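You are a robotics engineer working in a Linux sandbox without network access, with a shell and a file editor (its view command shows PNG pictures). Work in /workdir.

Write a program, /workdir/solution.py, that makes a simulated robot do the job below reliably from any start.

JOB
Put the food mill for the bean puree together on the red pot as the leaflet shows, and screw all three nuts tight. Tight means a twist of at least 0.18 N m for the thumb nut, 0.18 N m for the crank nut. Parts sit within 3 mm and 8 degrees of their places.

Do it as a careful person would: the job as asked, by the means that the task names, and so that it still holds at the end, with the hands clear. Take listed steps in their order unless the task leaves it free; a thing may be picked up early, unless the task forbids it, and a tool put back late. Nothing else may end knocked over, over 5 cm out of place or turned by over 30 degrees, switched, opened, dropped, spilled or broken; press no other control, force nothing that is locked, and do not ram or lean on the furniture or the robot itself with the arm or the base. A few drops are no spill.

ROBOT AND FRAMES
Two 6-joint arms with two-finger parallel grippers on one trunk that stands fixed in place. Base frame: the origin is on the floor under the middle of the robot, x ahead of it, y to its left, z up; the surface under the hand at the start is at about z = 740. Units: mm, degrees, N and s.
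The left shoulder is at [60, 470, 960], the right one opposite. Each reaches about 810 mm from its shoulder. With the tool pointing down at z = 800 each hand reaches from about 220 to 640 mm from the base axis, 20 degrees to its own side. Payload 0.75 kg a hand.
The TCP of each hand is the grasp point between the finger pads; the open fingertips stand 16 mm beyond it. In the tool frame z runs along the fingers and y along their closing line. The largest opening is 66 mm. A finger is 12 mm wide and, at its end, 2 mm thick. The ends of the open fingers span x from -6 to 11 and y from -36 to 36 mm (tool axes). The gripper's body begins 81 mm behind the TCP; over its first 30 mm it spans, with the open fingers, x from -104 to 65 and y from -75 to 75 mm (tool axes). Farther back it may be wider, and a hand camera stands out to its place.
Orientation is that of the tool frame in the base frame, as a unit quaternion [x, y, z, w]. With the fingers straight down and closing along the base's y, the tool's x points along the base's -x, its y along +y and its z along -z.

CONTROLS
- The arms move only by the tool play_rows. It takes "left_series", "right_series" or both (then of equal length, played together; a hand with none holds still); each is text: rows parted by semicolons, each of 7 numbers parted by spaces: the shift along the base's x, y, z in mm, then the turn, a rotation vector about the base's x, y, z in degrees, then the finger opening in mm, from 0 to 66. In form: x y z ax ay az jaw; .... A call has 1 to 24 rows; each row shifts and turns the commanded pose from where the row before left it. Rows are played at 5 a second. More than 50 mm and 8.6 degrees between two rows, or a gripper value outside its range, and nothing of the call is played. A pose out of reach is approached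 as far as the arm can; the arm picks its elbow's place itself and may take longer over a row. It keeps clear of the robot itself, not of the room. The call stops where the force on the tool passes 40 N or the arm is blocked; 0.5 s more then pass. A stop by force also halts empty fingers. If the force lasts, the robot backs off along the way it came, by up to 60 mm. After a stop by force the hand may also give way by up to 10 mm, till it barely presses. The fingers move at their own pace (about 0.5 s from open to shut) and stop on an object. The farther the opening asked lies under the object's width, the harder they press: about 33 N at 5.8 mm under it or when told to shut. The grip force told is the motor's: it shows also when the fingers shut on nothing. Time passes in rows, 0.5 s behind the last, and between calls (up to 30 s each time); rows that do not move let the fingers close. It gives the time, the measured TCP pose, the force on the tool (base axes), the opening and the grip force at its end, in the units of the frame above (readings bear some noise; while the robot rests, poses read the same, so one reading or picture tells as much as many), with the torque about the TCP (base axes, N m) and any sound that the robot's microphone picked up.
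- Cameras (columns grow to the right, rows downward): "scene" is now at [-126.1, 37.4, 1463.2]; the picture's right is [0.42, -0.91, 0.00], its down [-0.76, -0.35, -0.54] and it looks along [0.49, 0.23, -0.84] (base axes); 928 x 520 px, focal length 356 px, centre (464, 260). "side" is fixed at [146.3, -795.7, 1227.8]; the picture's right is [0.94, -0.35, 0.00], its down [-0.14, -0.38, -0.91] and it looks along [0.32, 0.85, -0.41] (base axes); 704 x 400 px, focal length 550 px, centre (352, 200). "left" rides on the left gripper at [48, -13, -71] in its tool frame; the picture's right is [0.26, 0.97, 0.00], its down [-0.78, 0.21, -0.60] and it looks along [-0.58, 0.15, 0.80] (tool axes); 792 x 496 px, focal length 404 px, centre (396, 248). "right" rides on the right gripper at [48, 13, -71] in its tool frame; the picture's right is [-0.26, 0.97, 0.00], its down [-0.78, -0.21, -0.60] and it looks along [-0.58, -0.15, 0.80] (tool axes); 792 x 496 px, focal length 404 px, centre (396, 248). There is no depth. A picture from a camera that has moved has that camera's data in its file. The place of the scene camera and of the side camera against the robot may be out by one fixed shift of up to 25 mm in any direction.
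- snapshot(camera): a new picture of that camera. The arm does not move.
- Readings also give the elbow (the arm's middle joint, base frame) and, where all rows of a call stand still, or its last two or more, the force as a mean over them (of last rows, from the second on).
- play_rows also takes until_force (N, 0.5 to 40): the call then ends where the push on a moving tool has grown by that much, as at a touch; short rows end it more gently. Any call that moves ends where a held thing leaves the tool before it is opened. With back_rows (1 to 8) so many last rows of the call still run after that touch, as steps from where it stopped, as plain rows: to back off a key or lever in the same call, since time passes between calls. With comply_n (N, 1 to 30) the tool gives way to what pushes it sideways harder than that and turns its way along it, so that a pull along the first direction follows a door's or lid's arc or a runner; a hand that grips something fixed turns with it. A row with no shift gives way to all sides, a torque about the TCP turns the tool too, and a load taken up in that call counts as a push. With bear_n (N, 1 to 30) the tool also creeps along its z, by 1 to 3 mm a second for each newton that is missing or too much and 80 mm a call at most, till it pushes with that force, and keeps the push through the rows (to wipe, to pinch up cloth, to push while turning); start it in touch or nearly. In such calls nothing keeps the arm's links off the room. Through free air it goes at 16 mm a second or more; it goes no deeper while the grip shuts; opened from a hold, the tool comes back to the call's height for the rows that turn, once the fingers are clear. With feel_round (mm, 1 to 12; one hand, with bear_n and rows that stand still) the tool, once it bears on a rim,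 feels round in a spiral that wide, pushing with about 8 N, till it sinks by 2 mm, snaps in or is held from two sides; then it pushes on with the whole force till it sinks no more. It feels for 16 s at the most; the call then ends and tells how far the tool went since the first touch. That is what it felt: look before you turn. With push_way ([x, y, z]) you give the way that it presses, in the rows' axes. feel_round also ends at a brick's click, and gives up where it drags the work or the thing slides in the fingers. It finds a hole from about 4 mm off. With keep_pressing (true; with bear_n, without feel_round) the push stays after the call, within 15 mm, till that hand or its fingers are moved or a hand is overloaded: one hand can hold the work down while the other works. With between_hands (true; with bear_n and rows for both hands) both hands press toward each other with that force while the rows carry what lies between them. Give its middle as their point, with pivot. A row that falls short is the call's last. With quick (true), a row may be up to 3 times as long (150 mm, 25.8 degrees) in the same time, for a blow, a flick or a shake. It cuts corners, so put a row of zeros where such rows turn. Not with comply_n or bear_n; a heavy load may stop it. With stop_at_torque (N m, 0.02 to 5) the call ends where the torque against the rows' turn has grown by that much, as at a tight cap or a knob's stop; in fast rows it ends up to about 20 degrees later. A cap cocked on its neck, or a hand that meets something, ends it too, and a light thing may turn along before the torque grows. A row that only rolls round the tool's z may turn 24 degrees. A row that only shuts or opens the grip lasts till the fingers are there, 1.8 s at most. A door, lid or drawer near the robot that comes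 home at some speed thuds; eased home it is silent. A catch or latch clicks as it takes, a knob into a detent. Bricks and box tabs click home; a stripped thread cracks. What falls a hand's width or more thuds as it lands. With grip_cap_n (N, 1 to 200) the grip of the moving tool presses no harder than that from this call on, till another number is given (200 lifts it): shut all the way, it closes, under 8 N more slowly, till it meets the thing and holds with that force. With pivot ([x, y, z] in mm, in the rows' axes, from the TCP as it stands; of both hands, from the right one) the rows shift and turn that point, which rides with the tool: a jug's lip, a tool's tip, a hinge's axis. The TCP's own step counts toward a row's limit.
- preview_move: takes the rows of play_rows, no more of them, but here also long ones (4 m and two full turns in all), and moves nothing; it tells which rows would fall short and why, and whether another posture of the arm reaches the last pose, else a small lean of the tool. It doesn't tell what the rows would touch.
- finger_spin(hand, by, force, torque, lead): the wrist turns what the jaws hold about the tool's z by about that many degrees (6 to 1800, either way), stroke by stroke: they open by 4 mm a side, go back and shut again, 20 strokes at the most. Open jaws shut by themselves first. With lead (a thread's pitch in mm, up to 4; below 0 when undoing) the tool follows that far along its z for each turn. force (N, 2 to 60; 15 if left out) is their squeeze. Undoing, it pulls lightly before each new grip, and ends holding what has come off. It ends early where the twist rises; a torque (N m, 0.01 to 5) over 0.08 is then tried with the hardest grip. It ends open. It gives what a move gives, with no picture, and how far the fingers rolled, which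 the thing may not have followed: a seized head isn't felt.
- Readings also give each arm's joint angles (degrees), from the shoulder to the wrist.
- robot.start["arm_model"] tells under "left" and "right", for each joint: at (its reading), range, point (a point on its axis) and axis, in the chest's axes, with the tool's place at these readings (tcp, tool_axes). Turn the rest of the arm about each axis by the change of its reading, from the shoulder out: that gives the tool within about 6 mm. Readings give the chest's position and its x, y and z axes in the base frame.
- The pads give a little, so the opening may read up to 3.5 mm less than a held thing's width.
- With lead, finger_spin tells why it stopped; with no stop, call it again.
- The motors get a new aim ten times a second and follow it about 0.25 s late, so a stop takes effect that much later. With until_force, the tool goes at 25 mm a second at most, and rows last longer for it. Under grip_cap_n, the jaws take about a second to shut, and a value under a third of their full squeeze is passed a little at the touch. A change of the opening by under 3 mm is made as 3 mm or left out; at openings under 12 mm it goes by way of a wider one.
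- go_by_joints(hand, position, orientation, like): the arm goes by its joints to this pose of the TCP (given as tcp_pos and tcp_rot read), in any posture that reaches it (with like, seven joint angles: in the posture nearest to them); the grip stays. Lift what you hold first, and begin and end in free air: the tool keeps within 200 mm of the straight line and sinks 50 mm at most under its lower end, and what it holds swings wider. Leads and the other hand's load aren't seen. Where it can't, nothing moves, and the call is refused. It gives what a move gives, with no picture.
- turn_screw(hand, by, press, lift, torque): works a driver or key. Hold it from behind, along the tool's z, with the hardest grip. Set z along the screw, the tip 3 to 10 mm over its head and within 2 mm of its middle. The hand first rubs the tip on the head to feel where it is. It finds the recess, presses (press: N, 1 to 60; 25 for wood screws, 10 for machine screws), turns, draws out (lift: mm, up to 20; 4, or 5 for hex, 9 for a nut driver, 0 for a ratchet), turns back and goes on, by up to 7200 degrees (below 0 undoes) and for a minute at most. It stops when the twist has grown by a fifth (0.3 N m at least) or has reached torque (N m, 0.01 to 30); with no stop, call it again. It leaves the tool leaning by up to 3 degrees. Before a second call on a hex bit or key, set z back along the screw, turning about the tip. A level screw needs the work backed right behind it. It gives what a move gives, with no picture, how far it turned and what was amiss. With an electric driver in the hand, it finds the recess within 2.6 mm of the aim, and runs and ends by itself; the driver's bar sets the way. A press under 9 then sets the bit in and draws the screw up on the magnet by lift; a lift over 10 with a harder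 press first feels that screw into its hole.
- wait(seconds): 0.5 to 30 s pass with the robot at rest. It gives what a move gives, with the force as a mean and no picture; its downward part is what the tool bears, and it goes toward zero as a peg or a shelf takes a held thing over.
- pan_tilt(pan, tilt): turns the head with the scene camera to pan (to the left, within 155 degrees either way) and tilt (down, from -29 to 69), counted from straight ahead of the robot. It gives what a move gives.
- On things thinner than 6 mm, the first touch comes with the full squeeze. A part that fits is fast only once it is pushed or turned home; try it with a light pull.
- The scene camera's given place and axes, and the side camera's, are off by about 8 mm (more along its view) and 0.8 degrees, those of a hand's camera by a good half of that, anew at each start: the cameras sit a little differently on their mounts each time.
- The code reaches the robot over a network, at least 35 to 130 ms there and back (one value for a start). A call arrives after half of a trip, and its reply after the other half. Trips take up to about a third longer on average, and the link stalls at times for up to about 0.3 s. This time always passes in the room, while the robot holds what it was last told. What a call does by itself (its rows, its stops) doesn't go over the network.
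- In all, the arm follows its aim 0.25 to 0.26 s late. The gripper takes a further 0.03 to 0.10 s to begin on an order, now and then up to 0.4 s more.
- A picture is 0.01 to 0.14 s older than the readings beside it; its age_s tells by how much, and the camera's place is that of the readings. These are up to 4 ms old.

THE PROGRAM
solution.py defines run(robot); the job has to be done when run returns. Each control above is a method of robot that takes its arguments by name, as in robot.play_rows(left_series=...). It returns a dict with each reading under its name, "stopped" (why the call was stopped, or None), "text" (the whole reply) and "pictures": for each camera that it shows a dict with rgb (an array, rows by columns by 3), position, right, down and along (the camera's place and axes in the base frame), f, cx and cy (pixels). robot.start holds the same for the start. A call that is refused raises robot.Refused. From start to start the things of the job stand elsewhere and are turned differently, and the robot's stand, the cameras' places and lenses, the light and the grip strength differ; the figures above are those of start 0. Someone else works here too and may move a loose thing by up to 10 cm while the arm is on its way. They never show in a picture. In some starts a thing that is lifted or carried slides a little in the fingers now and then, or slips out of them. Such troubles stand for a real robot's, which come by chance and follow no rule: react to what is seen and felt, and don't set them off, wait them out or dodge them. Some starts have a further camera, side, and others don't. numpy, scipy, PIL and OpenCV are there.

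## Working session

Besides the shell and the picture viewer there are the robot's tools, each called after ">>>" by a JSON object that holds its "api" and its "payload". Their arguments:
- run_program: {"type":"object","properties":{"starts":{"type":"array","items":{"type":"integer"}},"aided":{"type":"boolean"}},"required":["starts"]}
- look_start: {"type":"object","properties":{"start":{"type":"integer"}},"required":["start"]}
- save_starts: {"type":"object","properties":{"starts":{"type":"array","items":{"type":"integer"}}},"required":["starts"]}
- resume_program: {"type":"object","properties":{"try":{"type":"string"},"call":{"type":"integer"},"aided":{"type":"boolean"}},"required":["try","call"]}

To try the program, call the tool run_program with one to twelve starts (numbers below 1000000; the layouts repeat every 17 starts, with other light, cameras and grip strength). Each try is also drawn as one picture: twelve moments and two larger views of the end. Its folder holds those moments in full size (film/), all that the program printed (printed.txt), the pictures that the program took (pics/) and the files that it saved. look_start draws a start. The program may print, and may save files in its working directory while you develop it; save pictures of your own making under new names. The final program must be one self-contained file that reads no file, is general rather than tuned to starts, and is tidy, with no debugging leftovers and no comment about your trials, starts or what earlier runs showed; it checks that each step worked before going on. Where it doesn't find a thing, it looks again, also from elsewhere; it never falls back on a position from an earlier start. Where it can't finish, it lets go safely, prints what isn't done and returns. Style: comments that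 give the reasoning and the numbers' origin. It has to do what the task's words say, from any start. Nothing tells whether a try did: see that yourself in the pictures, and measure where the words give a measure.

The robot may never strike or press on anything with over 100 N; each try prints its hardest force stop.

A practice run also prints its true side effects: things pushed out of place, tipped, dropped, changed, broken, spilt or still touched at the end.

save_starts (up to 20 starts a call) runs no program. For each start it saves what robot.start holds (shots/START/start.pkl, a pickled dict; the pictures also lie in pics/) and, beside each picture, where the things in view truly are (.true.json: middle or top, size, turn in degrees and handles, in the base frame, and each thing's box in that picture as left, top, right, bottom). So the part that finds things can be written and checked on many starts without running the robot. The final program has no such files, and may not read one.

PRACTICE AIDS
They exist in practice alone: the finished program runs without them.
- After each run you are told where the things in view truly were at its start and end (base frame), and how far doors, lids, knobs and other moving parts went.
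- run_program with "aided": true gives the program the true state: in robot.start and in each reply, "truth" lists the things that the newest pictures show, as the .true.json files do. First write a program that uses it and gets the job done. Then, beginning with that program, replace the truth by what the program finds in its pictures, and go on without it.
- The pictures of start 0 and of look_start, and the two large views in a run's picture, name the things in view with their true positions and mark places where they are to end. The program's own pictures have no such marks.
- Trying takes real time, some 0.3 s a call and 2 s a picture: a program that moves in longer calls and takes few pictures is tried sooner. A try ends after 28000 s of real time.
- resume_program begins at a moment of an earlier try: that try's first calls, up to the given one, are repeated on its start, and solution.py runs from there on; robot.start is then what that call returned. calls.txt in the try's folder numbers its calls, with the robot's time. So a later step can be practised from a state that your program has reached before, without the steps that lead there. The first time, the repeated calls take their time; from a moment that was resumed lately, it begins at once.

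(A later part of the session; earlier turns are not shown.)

```bash
cd /workdir && cat src/0_header.py src/c_parts.py src/g_find.py
```

```text
"""Puts the food mill together on the red pot and screws its three nuts tight.

The leaflet's order is: pot, mill bowl (handles across the pot's), sieve disc, paddle, spacer bush,
bridge bar, two thumb nuts, crank (along the bar) and crank nut.

The arms are soft, and their readings are out by more than the parts' play. So the program fits
models of the parts to the edges in each picture, and solves for the parts' poses and the robot's
own errors together. Each part is looked at from close by before it is taken, measured in the
fingers together with its seat, and seen lying on that seat before the next one is fetched.

Only the left hand can stand upright over the pot, so it does all the fitting. The right hand brings
far parts nearer, and holds the crank while the crank nut is turned. After a mishap the hands let
go, the program looks at how things stand, and the step is tried again.
"""


# ----------------------------------------------------------------------------------------
# The parts. All sizes were measured by fitting these models to pictures from many sides.
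# ----------------------------------------------------------------------------------------

class Part:
    """`bodies` are upright rings (x, y, inner radius, outer radius, top) that enclose it.
    `period` is the turn after which it looks the same, 0 if it is round."""

    def __init__(self, name, shape, bodies, period=0, grips=()):
        self.name, self.shape, self.period, self.grips = name, shape, period, grips
        self.bodies = np.array(bodies, float)
        self.height = self.bodies[:, 4].max()
        self.proper = self


class Fallen(Part):
    """A nut, the bush or the crank's knob, fallen over by a quarter turn more than the form
    `righted`: on its side with its top toward x, or upside down. The crank's arm then stands on
    its edge and points along y, to the given `side`.

    A hand low over the table can slant by 35 degrees either way, and so turn it back by 70. It
    drops through the other 20 by itself, since even the tall bush only topples from 30 on."""

    SLANT = 35.

    def __init__(self, righted, period, side=0):
        proper, on_side = righted.proper, righted.proper is righted
        width, length = proper.grips[0].width, proper.height
        across, height = (length, width) if on_side else (width, length)
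        middle = pose(UP * height / 2)
        frame = middle @ pose(turn=(0, 90 if on_side else 180, 0)) @ pose(-UP * length / 2)
        bodies = [(x, 0, 0, width / 2 + 1, height) for x in (-.3 * length, .3 * length)]
        own, grip = np.eye(4), Grip((0, 0, 4), width, 0 if on_side else None)
        if side:                                # the knob is thickest toward its top
            own, grip = inv(upright((KNOB, 0, 0), 90 * side)), Grip((6, 0, 4), 25, 0)
            bodies += [(-19, side * y, 0, 9, height) for y in range(-6, 76, 13)]
        super().__init__('fallen ' + proper.name, Moved(proper.shape, frame @ own),
                         bodies if on_side else proper.bodies, period, [grip])
        # The frame that stands on the table when the part is turned back and rests on an edge.
        turn = 2 * self.SLANT
        self.on_edge = middle @ pose(turn=(0, turn, 0)) @ pose(
            -UP * (heading(turn) @ (height, across, 0)) / 2) @ own
        self.proper, self.righted, self.side = proper, righted, side


class Grip:
    """The fingertips reach down to `place` on the part and find it `width` thick. They close
    at the angle `yaw` to the part's y axis, or at any angle if that is None."""

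    def __init__(self, place, width, yaw=None, spare=12, on_axis=False, for_fitting=True):
        self.place, self.width, self.spare = np.array(place, float), width, spare
        self.yaws = range(0, 360, 15) if yaw is None else (yaw, yaw + 180)
        self.pad, self.for_fitting = PAD * (not on_axis, 1, 1), for_fitting
        self.opening = width + 2 * spare

    def agrees(self, width):
        """Whether the shut fingers read this grip's width; the pads give by up to 3.5 mm."""
        return self.width - 4.5 < width < self.width + 3.5


def pot_shape():
    shape = Shape(7.).turned([(0, 0), (84, 0), (95, 11), (94.8, 84), (92.3, 85), (90, 85),
                              (89, 5), (0, 5)], rings=(4,), walls=(2,)).ring(94, 84.2, rounded=.8)
    shape.spacing = 4.
    for y in (1, -1):
        shape.line((-16, y * 118, 70.3), (16, y * 118, 70.3), rounded=5)
        for x in (1, -1):
            shape.line((x * 27.3, y * 97, 69), (x * 24.3, y * 112, 70.3), rounded=5)
    return shape


def bowl_shape():
    shape = Shape(7.).turned([(51.8, 2.8), (61.2, 2.8), (85.4, 60.9), (93.7, 60.9), (93.7, 77.5),
                              (96, 77.5), (96, 58.3), (87.3, 58.3), (64, 0)],
                             rings=(0, 1, 2, 4, 5, 6), walls=(5, 7))
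    shape.spacing = 4.
    for x in (1, -1):
        shape.block(*sorted((x * 98, x * 147)), 11.2, 64.7, 76.2)
        for z in (75.5, 65.4):
            shape.line((x * 146.1, -10, z), (x * 146.1, 10, z), rounded=1.7)
            for y in (10.5, -10.5):
                shape.line((x * 100, y, z), (x * 145, y, z), rounded=1.7)
        shape.turned([(3.1, 77.2), (3.1, 99.3), (2.4, 100), (0, 100)], rings=(2,), walls=(0,),
                     x=x * STUD)
    return shape


def sieve_shape():
    return Shape(4.).turned([(59.5, 0), (59.5, 3.2), (5.9, 3.2), (5.9, 18), (4.7, 19), (0, 19)],
                            rings=(1, 4), walls=(2,))


def paddle_shape():
    """A blade that winds up by 22 mm, a hub, a round shaft, a square and a thread."""
    shape, share = Shape(4.), np.linspace(0, 1, 70)
    blade = np.array([heading(1 + 333 * s) for s in share])
    rise = np.outer(1 + 21.9 * share, UP)
    shape.curve(56.2 * blade + rise)
    for end in (0, -1):
        shape.line(18 * blade[end] + rise[end], 54 * blade[end] + rise[end])
    shape.spacing = 3.
    shape.turned([(0, 0), (58, 0)])
    shape.turned([(14.5, 2), (14.5, 20), (14.5, 27.9), (13.3, 29.1), (6.3, 29.1), (6.3, 81.9),
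                  (4.5, 81.9), (4.5, 90), (3.1, 90), (3.1, 103.4), (2.3, 104.1), (0, 104.1)],
                 rings=(5, 10), walls=(1, 4, 8)).ring(13.3, 27.9, rounded=1.2)
    for x, y in ((4.5, 4.5), (4.5, -4.5), (-4.5, 4.5), (-4.5, -4.5)):
        shape.line((x, y, 83), (x, y, 89))
    return shape.frame(-4.5, 4.5, 4.5, 90)


def bush_shape():
    return Shape(2.5).turned([(12.15, 0), (12.15, 41), (6.95, 41), (6.95, 0)], rings=(0, 1, 2),
                             walls=(0,))


def with_bar(shape, z):
    """The shape, with the bridge bar added at the height z."""
    shape.frame(-127.1, 127.1, 13.2, z + 10).block(-127, 127, 13.2, z, z + 10)
    return shape.ring(7, z + 10).ring(3.65, z + 10, STUD).ring(3.65, z + 10, -STUD)


def crank_shape():
    shape = Shape(3.).frame(-14.1, 80.1, 12.1, 8.6).block(-14.1, 80.1, 12.1, 0, 8.6)
    shape.turned([(7.3, 8.6), (11.7, 16), (13.1, 38), (8, 46), (0, 46)], rings=(3,),
                 walls=(0, 1), x=KNOB).ring(6.2, 38, KNOB, rounded=6.9)
    shape.spacing = 2.
    return shape.frame(-4.85, 4.85, 4.85, 8.6)


def nut_shape(radius, height):
    """A cylinder with a rounded, closed top. Its thin ribs widen it, but not at its lower edge.
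    Little but the hole tells which way up it is, so that gets many points."""
    shape = Shape(2.).turned([(0, 0), (radius, 0), (radius + .7, height - 4),
                              (radius - 2.1, height), (0, height)], rings=(1,), walls=(1,))
    shape.ring(radius - 3, height - 3, rounded=3)
    shape.spacing = .8
    return shape.ring(2.7, 0)


def leaflet_shape():
    """A board that leans back."""
    shape, corners = Shape(14.), [(-211, -92, 0), (211, -92, 0), (211, 65, 257), (-211, 65, 257)]
    for i in range(4):
        shape.line(corners[i - 1], corners[i])
    return shape


def finger_shape(opening):
    """The sharp edges of both fingers near their tips, in the tool's frame."""
    shape = Shape(2.)
    for side in (1, -1):
        front, back, inner, outer, shoulder = (
            np.array([x, side * (y + opening / 2), z]) for x, y, z in (
                (7.8, 0, 16.2), (-1.8, 0, 16.2), (-17.2, 4.3, -26.6), (7.8, 2.5, 16.2),
                (13.5, 14.3, -11.3)))
        shape.curve(np.linspace(front, back, 8)[1:-1])
        shape.curve(np.linspace(back, inner, 20)[1:]).curve(np.linspace(outer, shoulder, 16)[1:])
    return shape


STUD, KNOB, FINGERTIP = 113.1, 66.8, 16.2
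PAD = np.array([1.5, 0, 9])                     # the middle of what the pads hold, tool frame

POT = Part('pot', pot_shape(), [(0, 0, 88, 95, 85), (0, 0, 0, 89, 5)] + [
    (x, y, 0, 18, 76) for x in (-16, 16) for y in (-107, 107)], 180)
# Pinched by its thin rim, the bowl would lever weak fingers open. So they span from the inside
# of the rim to the end of a handle, and friction bears its weight's moment over 54 mm.
BOWL = Part('mill bowl', bowl_shape(), [(0, 0, 93, 96, 78), (0, 0, 84, 96, 61), (0, 0, 72, 96, 45)]
            + [(s * x, 0, 0, 15, 78) for x in (108, 122, 136) for s in (1, -1)]
            + [(s * STUD, 0, 0, 5, 100) for s in (1, -1)], 180,
            [Grip((x, 0, 65), 54, yaw=90, spare=6) for x in (120.7, -120.7)])
SIEVE = Part('sieve disc', sieve_shape(), [(0, 0, 0, 60, 3), (0, 0, 0, 6, 19)], 0,
             [Grip((0, 0, 5.5), 12)])
PADDLE = Part('paddle', paddle_shape(), [(0, 0, 0, 57, 24), (0, 0, 0, 15, 29), (0, 0, 0, 7, 104)],
              360, [Grip((0, 0, 50), 12.5)])
BUSH = Part('spacer bush', bush_shape(), [(0, 0, 0, 12, 41)], 0, [Grip((0, 0, 19), 24)])
BAR = Part('bridge bar', with_bar(Shape(5.), 0),
           [(x, 0, 0, 16, 10) for x in np.linspace(-116, 116, 13)], 180,
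           [Grip((0, 0, 2), 26, yaw=0, spare=8)])
BRIDGED_BOWL = with_bar(bowl_shape(), 78)
CRANK = Part('crank', crank_shape(), [(x, 0, 0, 15, 9) for x in (-3, 15, 33, 51, 69)]
             + [(KNOB, 0, 0, 13.5, 46)], 360,
             [Grip((28, 0, 2), 24, yaw=0, spare=8), Grip((KNOB, 0, 20), 26, for_fitting=False)])
# The wrist will spin the nuts, so they are gripped right on its axis.
THUMB_NUT = Part('thumb nut', nut_shape(13, 18.5), [(0, 0, 0, 13.5, 19)], 0,
                 [Grip((0, 0, 3.5), 26, on_axis=True)])
CRANK_NUT = Part('crank nut', nut_shape(14, 21.5), [(0, 0, 0, 14.5, 22)], 0,
                 [Grip((0, 0, 4.5), 28, on_axis=True)])
LEAFLET = Part('leaflet', leaflet_shape(), [(x, 30 * step - 92, 0, 30, 49 * step)
                                            for x in np.linspace(-185, 185, 10)
                                            for step in range(1, 6)], 360)

ON_SIDE = [Fallen(BUSH, 180), Fallen(THUMB_NUT, 360), Fallen(CRANK_NUT, 360)]
FALLEN_CRANKS = [Fallen(CRANK, 360, side) for side in (1, -1)]
FALLEN = ON_SIDE + FALLEN_CRANKS + [Fallen(nut, 0) for nut in ON_SIDE[1:]]     # the bush has no top

# What can be drawn along without lifting it: the grip, and the angles by which that may be turned
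# round the part's axis so that it stays clear of the handles.
HOLDS = {POT: (Grip((0, 92.3, 60), 6, yaw=0), np.r_[30:151:15, 210:331:15]),
         BOWL: (Grip((0, 94.8, 66), 2.3, yaw=0), np.r_[-45:46:15, 135:226:15]),
         CRANK: (Grip((KNOB, 0, 24), 26, yaw=0), [0])}
BY_THE_BAR = (Grip((58, 0, 80), 26, yaw=0, spare=8), [0, 180])     # the bowl, between two nuts

# Heights of the undersides above the table once the mill is together: the bowl's step lies on
# the pot's rim, and each further part on the one before.
BOWL_SEAT = 85 - 58.3
SEAT = {BOWL: BOWL_SEAT, SIEVE: BOWL_SEAT + 2.8, PADDLE: BOWL_SEAT + 6, BUSH: BOWL_SEAT + 35.8,
        BAR: BOWL_SEAT + 78, THUMB_NUT: BOWL_SEAT + 88, CRANK: BOWL_SEAT + 88.8,
        CRANK_NUT: BOWL_SEAT + 97.6}


# ----------------------------------------------------------------------------------------
# Finding parts whose place isn't known: by their edges and colours, and by the calm round them.
# ----------------------------------------------------------------------------------------

PLATFORM = (186., 836.)                         # front edge and top of the plate under the arms
WORK_AREA = np.array([(170., -620.), (760., 820.)])            # x and y of all that arms reach
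LEAFLET_AREA = WORK_AREA + [(400, 0), (200, 0)]                # it stands behind the parts

# Points on each part's surface, by their colour. The parts are looked for in this order.
MARKS = {
    POT: {'red': circle(95.5, 50, 16), 'pale': np.r_[circle(45, 6), circle(88, 60)]},
    LEAFLET: {'pale': [(x, .61 * z - 93, z) for x in (-190, -60, 60, 190) for z in (15, 120, 240)]},
    BOWL: {'dark': [(x, y, 77) for x in (-138, -115, 115, 138) for y in (-7, 7)]},
    PADDLE: {'pale': circle(40, 14, 12), 'dark': circle(10.5, 29.5)},
    SIEVE: {'pale': np.r_[circle(48, 3.5), circle(28, 3.5), circle(11, 3.5)]},
    BAR: {'pale': [(x, 0, 10.2) for x in (-95, -70, -45, -20, 20, 45, 70, 95)]},
    CRANK: {'pale': [(x, y, 9) for x in (14, 28, 42) for y in (-5, 5)],
            'warm': [(KNOB, 0, 46.5)]},
    BUSH: {'pale': np.r_[circle(12.3, 24), circle(9.5, 41.2)]},
    CRANK_NUT: {'red': circle(6, 22.2, 4)},
    THUMB_NUT: {'dark': circle(6, 19, 4)},      # last, since any dark hole looks much like one
}
MARKS_OF_FALLEN = {form: {colour: circle(7, form.height + 1.5, 4) for colour in MARKS[form.proper]}
                   for form in FALLEN}
MARKS_OF_FALLEN.update({form: {'pale': [(-18.7, form.side * y, 24.6) for y in range(0, 75, 12)],
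                               'warm': [(x, 0, 25.6) for x in (0, 6, 12)]}
                        for form in FALLEN_CRANKS})


@functools.lru_cache(maxsize=None)
def surroundings(part):
    """Points on the table, about 13 mm outside the part."""
    if part is LEAFLET:
        return np.array([(x, -106, 0) for x in np.linspace(-200, 200, 7)]
                        + [(x, .61 * z - 92, z) for x in (-228, 228) for z in range(0, 150, 25)])
    rings = part.bodies
    points = np.vstack([circle(r + 13, 0, 12) + (x, y, 0) for x, y, _, r, _ in rings])
    apart = np.hypot(points[:, :1] - rings[:, 0], points[:, 1:2] - rings[:, 1]) - rings[:, 3]
    points = points[apart.min(1) > 11]
    return points[::len(points) // 16 + 1]


def grid(low, high, step):
    """Points of the plane z = 0, as an array of rows by columns by 3."""
    x, y = (np.arange(low[i], high[i] + step / 4, step) for i in (0, 1))
    return np.stack(np.meshgrid(x, y, [0.], indexing='ij'), -1)[:, :, 0]


class Finder:
    """Maps of one picture, at about 2.5 mm a pixel, in which many poses are scored at once."""

    DIRECTIONS = 8

    def __init__(self, world, view):
        self.world, self.table, self.eye = world, world.table, world.eye(view)
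        self.view = view.reduced(min(1., (self.eye[2, 3] - self.table) / view.f / 2))
        dx, dy = self.view.slopes
        edges = []
        for normal in circle(1, 0, 2 * self.DIRECTIONS)[:self.DIRECTIONS]:
            across = ((dx * normal[0] + dy * normal[1]) ** 2).sum(2)
            along = ((dy * normal[0] - dx * normal[1]) ** 2).sum(2)
            square = across * (across / (across + along + 1e-9)) ** 6
            edges.append(cv2.GaussianBlur(square / (square + (1.5 * FAINT_EDGE) ** 2), (0, 0), 0.7))
        # Steel and plastic are neutral and wood is warm, though hardly so in the window's glare.
        # That glare also greys black parts, so dark means darker than what is round it.
        r, g, b = cv2.GaussianBlur(self.view.rgb.astype(np.float32), (0, 0), 0.6).transpose(2, 0, 1)
        self.warmth, self.rosiness = (r - b) / (r + b + 20), (r - g) / (r + g + 20)
        red, warm = ramp(self.rosiness - .45 * self.warmth, .06, .14), ramp(self.warmth, .07, .19)
        backdrop = cv2.morphologyEx(np.ascontiguousarray(r), cv2.MORPH_CLOSE, np.ones((25, 25)))
        dark, plain = ramp(r / (backdrop + 1), .8, .55), (1 - red) * (1 - warm)
        colours = {'red': red, 'warm': warm * (1 - red), 'dark': plain * dark,
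                   'pale': plain * ramp(r / np.median(r), .35, .6) * (1 - .6 * dark),
                   'calm': 1 - np.max(edges, axis=0)}
        self.layer = {name: self.DIRECTIONS + i for i, name in enumerate(colours)}
        self.maps = np.array(edges + list(colours.values()), np.float32)
        self.cover([(x, y, PLATFORM[1]) for x in (60, PLATFORM[0]) for y in (-560, 560)])

    def cover(self, points):
        """Nothing is to be found within the convex hull of these points."""
        points = carried(inv(self.eye), points)
        if points[:, 2].min() > 20:
            self.view.block(points, 0)
        blocked = self.view.blocked > 0
        blocked[[0, -1]] = blocked[:, [0, -1]] = True
        self.maps[:, blocked] = -1

    def explain(self, part, T):
        """The part is known to be at T: no other can be found in its pixels. Measuring it has
        also told more about the camera."""
        self.table, self.eye = self.world.table, self.world.eye(self.view)
        if part is LEAFLET:
            return self.cover(carried(T, part.shape.points))
        for x, y, _, radius, top in part.bodies:
            self.cover(carried(T, np.r_[circle(.9 * radius, 0, 12), circle(radius, top, 12)]
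                               + (x, y, 0)))

    def pixels(self, points, shifts):
        """Row and column of each point after each shift."""
        back = inv(self.eye)
        seen = (carried(back, points).T[:, None].astype(np.float32)
                + (back[:3, :3] @ shifts.T)[..., None].astype(np.float32))
        zoom = self.view.f / np.maximum(seen[2], 1)
        return tuple(np.clip(seen[i] * zoom + np.float32(self.view.centre[i] + .5), 0,
                             self.maps.shape[2 - i] - 1).astype(np.int32) for i in (1, 0))

    def mean(self, layers, points, shifts):
        """The maps' mean at the points, for each shift. Covered points weigh a third."""
        values = self.maps[(layers, *self.pixels(points, shifts))]
        covered = (values < 0).sum(1)
        return (values.sum(1) + covered) / (len(points) - covered * 2 / 3 + 1e-3)

    def table_top(self):
        """The outline of the wooden table within the work area."""
        places = grid(*WORK_AREA, 4.)
        where = self.pixels([self.table * UP], places.reshape(-1, 3))
        warmth, rosiness = self.warmth[where], self.rosiness[where]
        warmth *= rosiness > np.maximum(.35 * warmth, .03)      # wood has 0.5 of it, yellow 0.2
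        wood = (warmth > .6 * np.percentile(warmth, 80)).reshape(places.shape[:2]).astype(np.uint8)
        wood = cv2.morphologyEx(wood, cv2.MORPH_OPEN, np.ones((13, 13)))       # drops its legs
        return cv2.convexHull(places[wood > 0][:, :2].astype(np.float32))

    def likeness(self, part, T, shifts, colours):
        """How well the colours at these points of the part agree, after each shift."""
        eye, score = (inv(T) @ self.eye)[:3, 3], 1.
        for colour, points in colours.items():
            points = np.array(points, float)
            points = carried(T, points[~part.shape.hides(points, eye)])
            score = score * (.2 + .8 * self.mean(self.layer[colour], points, shifts))
        return score

    def scores(self, part, T, shifts, most_points):
        """How well the part's edges and colours agree at T, moved by each of the shifts."""
        eye, seen = (inv(T) @ self.eye)[:3, 3], inv(self.eye) @ T
        points, tangents = part.shape.edges(eye)
        keep = np.flatnonzero(~part.shape.hides(points, eye))
        keep = keep[::len(keep) // most_points + 1]
        run = (self.view.project(carried(seen, points[keep] + tangents[keep]))
               - self.view.project(carried(seen, points[keep])))
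        layers = np.rint(np.arctan2(-run[:, 0], run[:, 1]) / np.pi * self.DIRECTIONS).astype(int)
        return (self.mean(layers % self.DIRECTIONS, carried(T, points[keep]), shifts)
                * self.likeness(part, T, shifts, MARKS.get(part) or MARKS_OF_FALLEN[part]))

    def search(self, part, area, allowed=None):
        """A few likely (score, pose) pairs for the part on the table, with its x and y within
        the area and near the `allowed` outline."""
        def best_of(place, step, shifts, roughly):
            yaws = np.arange(0, part.period or 1, step)
            if part is LEAFLET:                 # it faces the robot
                yaws = np.arange(-120, -60, 3)
            poses = [upright(place, yaw) for yaw in yaws]
            scores = np.array([self.scores(part, T, shifts, 40 if roughly else 400) for T in poses])
            turn, around = scores.argmax(0), {'calm': surroundings(part)}
            scores = scores.max(0)
            for k in np.unique(turn):
                scores[turn == k] *= self.likeness(part, poses[k], shifts[turn == k], around)
            i = np.argmax(scores)
            return float(scores[i]), shifted(poses[turn[i]], shifts[i])

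        step, found = 5 if part is BAR else 12, []
        tile = grid((-80, -80), (75, 75), 5.).reshape(-1, 3)
        for place in grid(area[0] + 80, area[1] + 79, 160.).reshape(-1, 3) + self.table * UP:
            shifts = tile[[np.all(p < area[1]) and (
                allowed is None or cv2.pointPolygonTest(allowed, tuple(p), True) > -25)
                for p in (place + tile)[:, :2]]]
            if len(shifts):
                found.append(best_of(place, step, shifts, True))
        near = grid((-4.5, -4.5), (4.5, 4.5), 1.5).reshape(-1, 3)
        return [best_of(T[:3, 3], step / 2, near, False)
                for _, T in sorted(found, key=lambda entry: -entry[0])[:3]]
```

```bash
cd /workdir && cat src/k_fetch.py src/n_job.py src/l_mill.py
```

```text
# ----------------------------------------------------------------------------------------
# Bringing each part into the left hand. Only that hand can stand upright over the mill, so
# what it can't take upright is first put down nearer to it, by either hand.
# ----------------------------------------------------------------------------------------

# From the left shoulder in plan view, how far away a part should stand at most to be taken in
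# each way.
FARTHEST = {UPRIGHT: 565, TILTED: 680, RIGHT_HAND: np.inf}


class Fetching(Dragging):
    def spots(self, room, part, T, arm, way):
        """Free places on the table for this arm to put the part from T, each with a cost, best
        first. The left arm keeps off the strip that the right one needs for handing over."""
        places = grid(*WORK_AREA, 14.).reshape(-1, 3) + self.world.table * UP
        left, right, far = (np.hypot(*(places - point)[:, :2].T) for point in (
            self.left.chain.shoulder, self.right.chain.shoulder, T[:3, 3]))
        rings, radius = room.rings, 60 if part in (SIEVE, PADDLE) else 15
        gap = (np.hypot(places[:, :1] - rings[:, 0], places[:, 1:2] - rings[:, 1])
               - rings[:, 3]).min(1) - radius
        cost = np.maximum(50 - gap, 0) / 2 + np.maximum(left - FARTHEST[way] + 40, 0) / 8
        if arm is self.right:
            own, cost = right, cost + np.maximum(right - 540, 0) / 12 + far / 300
        else:
            own, cost = left, cost + np.maximum(800 - right, 0) / 12 + far / 80
        cost += np.maximum(280 - own, 0) / 4
        free = (gap > 10) & (own > 200) & (own < 725)
        free &= left < FARTHEST[way] + 45 * (arm is self.left)
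        return [(cost[i], places[i]) for i in np.argsort(cost)
                if free[i] and self.on_table([(*places[i, :2], 0, radius, 0)])]

    def plan_move(self, thing, options, without=(), reserved=(), seat=None):
        """The arm, the grasp and the new pose for putting the thing off the `reserved` rings.
        The first of the `options` that works is used: an arm, and how the thing is taken next."""
        room = self.room(thing, *without)
        later = self.room(thing, *without, reserved=reserved, spare=3.)
        for arm, way in options:
            def suits(there):
                return (self.on_table(bodies_at(thing.part, there))
                        and later.gap_round(thing.part, there) > 10
                        and can_take(later, way, thing.part, there, seat))

            carry = plan_carry(room, arm.hand, thing.part, thing.T,
                               self.spots(later, thing.part, thing.T, arm, way), suits)
            if carry:
                return (arm, *carry)
        return None

    def plan(self, thing, seat, *without):
        """The same for a part that is due; the pose is None if it can go straight to its seat."""
        if thing.rise is None:                  # the hand goes where it went to lay it there
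            without, seat = self.mill, None
        room = self.room(thing, *without)
        grasp = fitting_grasp(room, thing.part, thing.T, seat)
        if grasp:
            return self.left, grasp, None
        options = [(self.left, UPRIGHT), (self.right, UPRIGHT)]
        if not can_take(room, TILTED, thing.part, thing.T):
            options.append((self.right, TILTED))
        # Farther out still, the hand tilts so much that it can only bring the part a bit nearer.
        options += [(arm, way) for arm, way in ((self.left, TILTED), (self.right, RIGHT_HAND))
                    if norm((thing.place - arm.chain.shoulder)[:2]) > FARTHEST[TILTED]]
        return self.plan_move(thing, options, without, seat=seat)

    def take(self, thing, planner, plan):
        """Have a close look at the thing and plan anew. Then take it, and put it down again if
        the plan says so."""
        arm, grasp, _ = plan
        # More tilt straightens the wrist; and seen aslant, a nut's forms are hard to tell apart.
        tilt = 0 if thing.part in FALLEN else min(grasp.tilt, 28)
        looking = Grasp(grasp.grip, grasp.yaw, tilt)
        thing = self.inspect(arm, thing, thing.T @ looking.G)
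        plan = thing and planner(thing)
        note('plan', thing and thing.part.name, plan and (plan[0].hand, plan[1].yaw, plan[1].tilt, plan[1].lean, plan[2] is not None and plan[2][:2, 3].round()))
        if plan and plan[0] is arm and self.pick(arm, thing, plan[1]) and plan[2] is not None:
            self.set_down(arm, plan[2])

    def clear_away(self, thing, reserved):
        """Put the thing somewhere off the reserved rings. Tells False if there is no way."""
        def planner(thing):
            options = [(arm, way) for way in FARTHEST for arm in (self.left, self.right)]
            return self.plan_move(thing, options, reserved=reserved)

        note('blocker', thing.part.name)
        plan = planner(thing)
        if plan:
            self.take(thing, planner, plan)
        return plan is not None

    def movable(self, without):
        """The other loose parts, the nearest first."""
        return sorted((thing for thing in self.standing if thing is not without
                       and thing.part.grips and thing not in self.mill),
                      key=lambda thing: norm(thing.place - without.place))

    def rake(self, bar):
        """Near the platform the hand has no room to straddle the bar. Reach behind it with both
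        fingers, tilted away from the platform, and draw it out. Tells False if there is no way."""
        arm, side = self.left, np.sign(bar.T[0, 1])
        out = side * bar.T[:3, 1] * np.clip(PLATFORM[0] + 100 - bar.place[0], 25, 80)
        swept = np.vstack([bodies_at(BAR, shifted(bar.T, share * out)) for share in (.3, .7, 1)])
        for other in self.movable(bar):
            if gap_between(bodies_at(other.part, other.T), swept) < 10:
                return self.clear_away(other, swept + (0, 0, 0, 30, 0))
        behind, room = Grip((0, -side * 29, 3), Arm.OPEN, spare=0), self.room(bar)
        costs = {grasp: grasp.cost + room.cost('left', bar.T @ grasp.G, Arm.OPEN) for grasp in (
            Grasp(behind, yaw + skew, tilt) for yaw in (90, 270) for skew in (0, 6, -6)
            for tilt in (15, 25, 35, -15, -25, -35))}
        grasp = min(costs, key=costs.get)
        note('plan', 'rake', out, grasp.yaw, grasp.tilt, costs[grasp])
        if costs[grasp] == np.inf or room.gap_round(BAR, shifted(bar.T, out)) < 5:
            return False
        if self.inspect(arm, bar, bar.T @ grasp.G) is bar and self.reach_round(arm, bar, grasp):
            start, gap = arm.tool, out / norm(out) * 8      # between the fingers and the bar
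            arm.glide(shifted(start, out + gap), PAD, speed=4., touching=True)
            arm.glide(shifted(start, out + 3 * UP), PAD, touching=True)
            self.world.assume(bar, shifted(bar.T, out), NUDGED)
        self.withdraw(arm, Arm.OPEN)
        return True

    def draw_pot(self, pot, site):
        """Clear one thing away from the site or from the way there, or else draw the pot there.
        Tells True if there was nothing left to do."""
        reserved, costs = self.hindrances(pot, site)
        blockers = [thing for thing in costs if costs[thing] >= self.SHUT_IN]
        note('site', 'pot at', pot.place[:2], yaw_of(pot.T), 'to', site[:2, 3], yaw_of(site), [b.part.name for b in blockers])
        if any(self.clear_away(thing, reserved + (0, 0, 0, 15, 0)) for thing in blockers):
            return False
        if site is pot.T:
            return True
        if self.IN_THE_WAY in costs.values():
            raise Trouble('the way of the pot can not be cleared')
        self.drag(*self.by_top(pot, site))
        return False

    def place_pot(self):
        """Have the pot stand where the mill can be built on it, with room round it."""
        arm = self.left
        for _ in range(16):
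            if self.mill:
                self.view_mill()
                pot = self.mill[0]
            else:
                pot = self.require(POT)
                facing = upright((0, 0, 0), bearing(pot.place - arm.chain.shoulder)) @ DOWN
                pot = self.inspect(arm, pot, facing)
            if pot and self.draw_pot(pot, pot.T if work_cost(self.world, pot.T, 0) < np.inf
                                     else self.best_site(pot)):
                self.mill = self.mill or [pot]
                return
        raise Trouble('the pot could not be brought within reach')

    def free_from_mill(self, thing):
        """Draw the mill away from a thing that stands too near to it. If it can't be worked on
        there, put the thing aside and bring the mill back."""
        pot = self.mill[0]
        home = mill_at(self.world, pot.T)
        self.draw_pot(pot, self.best_site(pot, thing))
        self.view_mill()
        if work_cost(self.world, pot.T, 0) == np.inf:
            self.clear_away(thing, home + (0, 0, 0, 40, 0))
            self.place_pot()

    def make_room(self, thing, seat):
        """Move what is in the way of taking the thing or of handing it over: the loose part or
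        the mill that alone is to blame, or else the nearest."""
        others = self.movable(thing)
        for other in others:
            plan = self.plan(thing, seat, other)
            if plan:
                places = [thing.place] + ([] if plan[2] is None else [plan[2][:3, 3]])
                if self.clear_away(other, [(x, y, 0, 100, 0) for x, y, _ in places]):
                    return
        if thing.part is BAR and thing.place[0] < PLATFORM[0] + 90 and self.rake(thing):
            return
        by_mill = self.mill and thing.rise == 0 and gap_between(
            bodies_at(thing.part, thing.T), mill_at(self.world, self.mill[0].T)) < 90
        if not (by_mill and self.plan(thing, seat, *self.mill)):
            for other in others:
                if (norm(other.place - thing.place) < 160
                        and self.clear_away(other, [(*thing.place[:2], 0, 160, 0)])):
                    return
        if not by_mill:
            raise Trouble('no way is found to take up the %s' % thing.part.name)
        self.free_from_mill(thing)

    def turn_up(self):
        """The left hand holds a fallen part aslant. Slant it the other way, and set the part down
        on its edge in an open place. The next close look tells how it has come to lie."""
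        arm, held, room = self.left, self.held['left'], self.room(spare=3.)
        part = held.part.righted
        T = held.T @ upright((0, 0, 0), bearing(-held.T[2])) @ held.part.on_edge
        for _, spot in self.spots(room, part, self.taken_from, arm, UPRIGHT):
            cost, there = min(((room.cost('left', there @ inv(T), arm.width + 18), there)
                               for there in (upright(spot, yaw) for yaw in range(0, 360, 30))),
                              key=lambda choice: choice[0])
            if (cost < 20 and room.gap_round(part, there) > 10
                    and self.on_table(bodies_at(part, there))
                    and can_take(room, UPRIGHT, part, there)):
                note('turn up', held.part.name, held.part.period, spot, yaw_of(there), cost)
                self.held['left'] = self.world.assume(Thing(part, 'left'), T, JUST_GRIPPED)
                self.taken_from = there
                return self.set_down(arm, there, by_sight=False)
        raise Trouble('no room is found to turn up the %s' % held.part.name)

    def fetch(self, part, seat):
        """Get the part into the left hand, upright and turned so that it can go on the seat."""
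        for _ in range(10):
            thing = self.require(part)
            plan = self.plan(thing, seat)
            if plan:
                self.take(thing, lambda thing: self.plan(thing, seat), plan)
            elif thing.inspected or thing.rise is None:
                self.make_room(thing, seat)
            else:                               # move nothing on the head camera's word alone
                self.look_closer(thing)
            if self.held['left'] and self.held['left'].part is part:
                return
            if self.held['left']:
                self.turn_up()
        # If it was thought to lie in the mill, the fingers have shown that it doesn't.
        self.standing = [thing for thing in self.standing if thing.rise == 0 or thing in self.mill]
        raise Trouble('the %s could not be taken up' % part.name)


# ----------------------------------------------------------------------------------------
# The job.
# ----------------------------------------------------------------------------------------

LEAFLET_ORDER = (POT, BOWL, SIEVE, PADDLE, BUSH, BAR, THUMB_NUT, THUMB_NUT, CRANK, CRANK_NUT)
MOST_TRIES = 6                                  # for one step


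class Job(Screwing):
    finished = False

    def done(self):
        """How many of the leaflet's steps are done."""
        return sum(thing.part not in ON_THREAD or thing in self.tight for thing in self.mill)

    def true_up(self):
        """Screwing has shifted the parts within their play. It has also left the paddle 7.3
        degrees behind the crank, which is shared out between them. The second round checks."""
        for leeway in (1., 1.5):
            self.square_bowl(2 * leeway)
            self.square_crank(3.65, 2 * leeway)
            self.centre_bowl(leeway)
        self.finished = True

    def do_step(self, part):
        if self.done() == len(LEAFLET_ORDER):
            self.true_up()
        elif part is POT or work_cost(self.world, self.mill[0].T, -10) == np.inf:
            self.place_pot()
        elif part is THUMB_NUT:
            self.screw_thumb_nut()
        elif part is CRANK_NUT:
            self.screw_crank_nut()
        else:
            if part is CRANK:
                self.square_bowl(3.)
            self.put_on(part)

    def free_hands(self):
        """Put back what is still held, and bring both hands clear of everything."""
        for arm in (self.left, self.right):
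            arm.take_over(arm.play([np.zeros(6)] * 2))
            if self.held[arm.hand] and arm.width > 1.5:
                self.rise(arm)
                self.set_down(arm, self.taken_from, by_sight=False)
            self.held[arm.hand] = None
            if arm is self.right and self.fork is not None:
                self.release_crank()
            self.withdraw(arm, arm.jaw or arm.width + 18)
            self.park(arm)

    def expect_on_seat(self, part):
        """A part that was brought over the mill and is nowhere on the table may have dropped on
        to its seat. But a bare seat has edges much like the part's, so it isn't admitted by
        sight: the fingers have to find it there, and lay it anew."""
        if self.offered != len(self.mill) or part not in self.missing():
            return None
        self.sweep()
        if part not in self.missing():
            return None
        return self.stand(part, self.on_carrier(part, self.next_seat(part)), SEATED, None)

    def take_stock(self, part):
        """After a mishap with this part, find out how things stand now."""
        if len(self.mill) > self.done() and self.turned < THREAD / 3:
            self.mill.pop()                     # the nut has to show that it is on its thread
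        self.survey()
        in_mill = [thing for thing in self.loose(part) if thing.rise is None]
        if in_mill:
            self.admit(in_mill[0])
        elif not self.expect_on_seat(part) and part is BOWL:   # the empty pot may have been moved
            self.mill = []
        elif self.mill:
            self.view_mill()

    def work(self):
        """Do step after step; after a mishap, take stock and try again."""
        mishaps, upset = [], False
        while not self.finished and mishaps.count(self.done()) < MOST_TRIES:
            step = self.done()
            part = LEAFLET_ORDER[min(step, len(LEAFLET_ORDER) - 1)]
            try:
                if upset:
                    self.free_hands()
                    self.take_stock(part)
                else:
                    self.do_step(part)
                upset = False
                checkpoint(self, '%d_%d' % (self.done() + self.finished, len(mishaps)))
            except (Trouble, self.robot.Refused) as trouble:
                note('TROUBLE', trouble)
                print('Trouble with the %s: %s.' % (part.name, trouble))
                mishaps.append(step)
                self.suspects |= {part, *(held.part.proper for held in self.held.values() if held)}
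                upset = True


def run(robot):
    job = Job(robot)
    job.work()
    try:
        job.free_hands()
    except (Trouble, robot.Refused) as trouble:
        print('The hands may not be clear: %s.' % trouble)
    if job.finished:
        print('The mill is together, and its three nuts are tight.')
    else:
        undone = [part.name for part in LEAFLET_ORDER[job.done():]]
        print('Not done: %s.' % ', '.join(undone + ['setting crank and bowl square']))


# ----------------------------------------------------------------------------------------
# Laying the parts on their seats.
# ----------------------------------------------------------------------------------------

# For each part: what centres it, the height above its seat where it is clear of everything
# below, and the heights where it can catch on an edge. All follow from the parts' sizes.
FITS = {BOWL: (POT, 59, [12]), SIEVE: (BOWL, 98, [8]), PADDLE: (SIEVE, 95, [15.8]),
        BUSH: (PADDLE, 75, [61, 52.5]), BAR: (BOWL, 33, [22, 10]),
        THUMB_NUT: (BOWL, 23, [12]), CRANK: (PADDLE, 22, [15, 7.5]),
        CRANK_NUT: (PADDLE, 38, [12.5])}
SHOULDER = FITS[BAR][2][1]                      # where the shaft's square ends
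ON_THREAD = {THUMB_NUT: 6.3, CRANK_NUT: 6.3}    # how high a nut rests before it is turned
SWIVEL = {BAR: .3, CRANK: 2.}   # degrees of turning to and fro for each mm of rubbing round


class Assembly(Fetching):
    offered = None              # how many parts the mill had when one was last brought over it

    def next_seat(self, part):
        """The pose that the part is to take, in the frame of the part that centres it."""
        rise = UP * (SEAT[part] - SEAT.get(FITS[part][0], 0))
        if part is THUMB_NUT:
            taken = [inv(self.in_mill(BOWL)[0].T) @ nut.T for nut in self.in_mill(THUMB_NUT)]
            return pose(rise + (-STUD if taken and taken[0][0, 3] > 0 else STUD, 0, 0))
        if part is PADDLE:
            along = crank_side(self.world, self.in_mill(BOWL)[0].T)
            return upright(rise, along - yaw_of(self.in_mill(SIEVE)[0].T))
        return pose(rise)

    def on_carrier(self, part, seat):
        return self.in_mill(FITS[part][0])[0].T @ seat

    def goal(self, part, seat, height):
        """The tool's pose that holds the part so high above its seat."""
        return self.on_carrier(part, seat) @ pose(UP * height) @ inv(self.held['left'].T)

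    def offset(self, part, seat):
        """Where the held part is in the frame of its seat."""
        return change_between(self.on_carrier(part, seat), self.left.tool @ self.held['left'].T)

    def approach(self, part, rolls):
        """Bring the held part to just above its close fit, and tell the seat."""
        arm, held, clear = self.left, self.held['left'], FITS[part][1]
        _, T = best_turn(self.room(), part, self.on_carrier(part, self.next_seat(part)), held.T,
                         arm.width + 14, rolls)
        seat = inv(self.on_carrier(part, np.eye(4))) @ T
        # From a little behind, the camera sees past the held part to its seat.
        behind = self.goal(part, seat, clear + 20) @ pose((12 + min(part.bodies[0, 3], 60), 0, 0))
        self.offered = len(self.mill)
        self.travel(arm, self.overhead(arm, behind), speed=30.)
        self.sight(PUSHED if part is BOWL else None)
        arm.glide(within_reach(arm.chain, self.goal(part, seat, clear + 12)), held.place, speed=12.)
        self.sight()
        arm.settle(within_reach(arm.chain, self.goal(part, seat, clear + 12)), held.place, 1.5, 2)
        return seat

    def sight(self, sigma=None):
        """One picture shows both the held part and the mill, whatever the arm's errors are."""
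        view = self.look(self.left)
        self.check_grip(self.left, view)
        self.measure_mill(view, sigma)

    def line_up(self, part, seat, sigma):
        arm, held, height = self.left, self.held['left'], FITS[part][2][0] + 5
        arm.glide(self.goal(part, seat, height), held.place, speed=8.)
        self.sight(sigma)
        arm.settle(self.goal(part, seat, height), held.place, within=0.7, tries=3)
        note('lined up', self.offset(part, seat))

    def push(self, part, seat, height):
        """Aim the part at that height, and tell whether it gets within 3.5 mm of it or of where
        it rests. If it is caught, rub it round; the arm then presses with about 2 N a mm."""
        held, low_enough = self.held['left'], max(height, ON_THREAD.get(part, 0)) + 3.5
        self.left.glide(self.goal(part, seat, height), held.place, speed=2.5, touching=True)
        for radius in (2., 3.5):
            note('pushed to', height, self.offset(part, seat))
            if self.offset(part, seat)[2] > low_enough:
                self.stir(self.goal(part, seat, height), radius, SWIVEL.get(part, 0), held.place)
        return self.offset(part, seat)[2] < low_enough

    def stir(self, T, radius, swivel=0., pivot=PAD):
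        """Circle outward from the tool's pose T, go on round, and come back to the middle."""
        path = []
        for i, size in enumerate(radius * np.minimum(np.r_[1:13, 0] / 4, 1)):
            turned = T @ upright(pivot, size * swivel * np.sin(0.8 * i)) @ pose(-pivot)
            path.append(self.world.joints_for('left', shifted(turned, size * heading(60 * i))))
        self.left.follow(path, 2, touching=True)

    def insert(self, part, rolls=(-180, 180)):
        """Fetch the part and lower it on to its seat, or a nut on to its thread. Tells how high
        it has stayed."""
        self.fetch(part, self.on_carrier(part, self.next_seat(part)))
        arm, seat, rest = self.left, self.approach(part, rolls), ON_THREAD.get(part, 0.)
        heights = [catch - 7 for catch in FITS[part][2] if catch - 7 >= rest + 3] + [rest - 3]
        for attempt in range(4):
            self.line_up(part, seat, PUSHED if attempt else None)
            for height in heights:
                if not self.push(part, seat, height):
                    break
            # The hand may have come down while the part slid up in the fingers.
            self.check_grip(arm, self.look(arm))
            offset = self.offset(part, seat)
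            note('inserted', offset)
            if offset[2] < (SHOULDER if part is BAR else rest) + 3.5 and norm(offset[3:5]) < 3.5:
                return offset[2]
        raise Trouble('the %s does not go on to its seat' % part.name)

    def centre_shaft(self):
        """The paddle has more play in the bowl than in the bar, so the bar may come to rest on
        the shaft's shoulder. Lead the shaft round by its tip, and the bar drops."""
        arm, T = self.left, level(self.left.tool)
        tips = self.mill[1].place + UP * (SEAT[BAR] - BOWL_SEAT + SHOULDER + BAR.height + 4)
        T = shifted(T, tips - carried(T, (3, 0, FINGERTIP)))       # the middle of the fingertips
        arm.jaw = 30.
        arm.glide(T, PAD)
        arm.settle(T, PAD, within=1., tries=3)
        arm.grip(0)
        note('shaft', arm.width)
        for radius in (1.5, 3.):
            self.stir(T, radius)
        arm.relax()
        self.withdraw(arm, 30)

    def admit(self, thing):
        """Count the thing as part of the mill if a look from above shows it on its seat. The
        limits are the job's 3 mm with 1 mm for measuring, and half of its 8 degrees. A nut on
        its stud can't be far off, so it is given twice as much."""
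        part, seat = thing.part, self.next_seat(thing.part)
        D, view = inv(self.on_carrier(part, seat)) @ thing.T, self.view_mill()
        seat, rest = self.on_carrier(part, seat), ON_THREAD.get(part, 0)
        self.world.assume(thing, seat @ upright(UP * np.clip(D[2, 3], 0, rest), yaw_of(D)), SEATED)
        if not self.confirm(view, thing, ASKEW):
            note('not seen on its seat', part.name)
            return False
        D = inv(self.on_carrier(part, self.next_seat(part))) @ thing.T
        note('placed', part.name, D[:3, 3], lean_of(D), wrap(yaw_of(D), part.period or 1e-3))
        if (max(norm(D[:2, 3]), lean_of(D)) > (8 if rest else 4) or D[2, 3] > rest + 4
                or abs(wrap(yaw_of(D), part.period or 1e-3)) > 8):
            return False
        thing.rise = None if rest else SEAT[part]
        self.mill.append(thing)
        if part is BAR:                         # it hides the handles, and shows the yaw for them
            self.mill[1].shape, thing.shape = BRIDGED_BOWL, Shape(1.)
        return True

    def put_on(self, part):
        height = self.insert(part)
        self.left.relax()
        thing = self.let_go(self.left, SEATED, None)
        if height > SHOULDER / 2:
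            self.centre_shaft()
        if not self.admit(thing):
            raise Trouble('the %s is not seen lying on its seat' % part.name)
```

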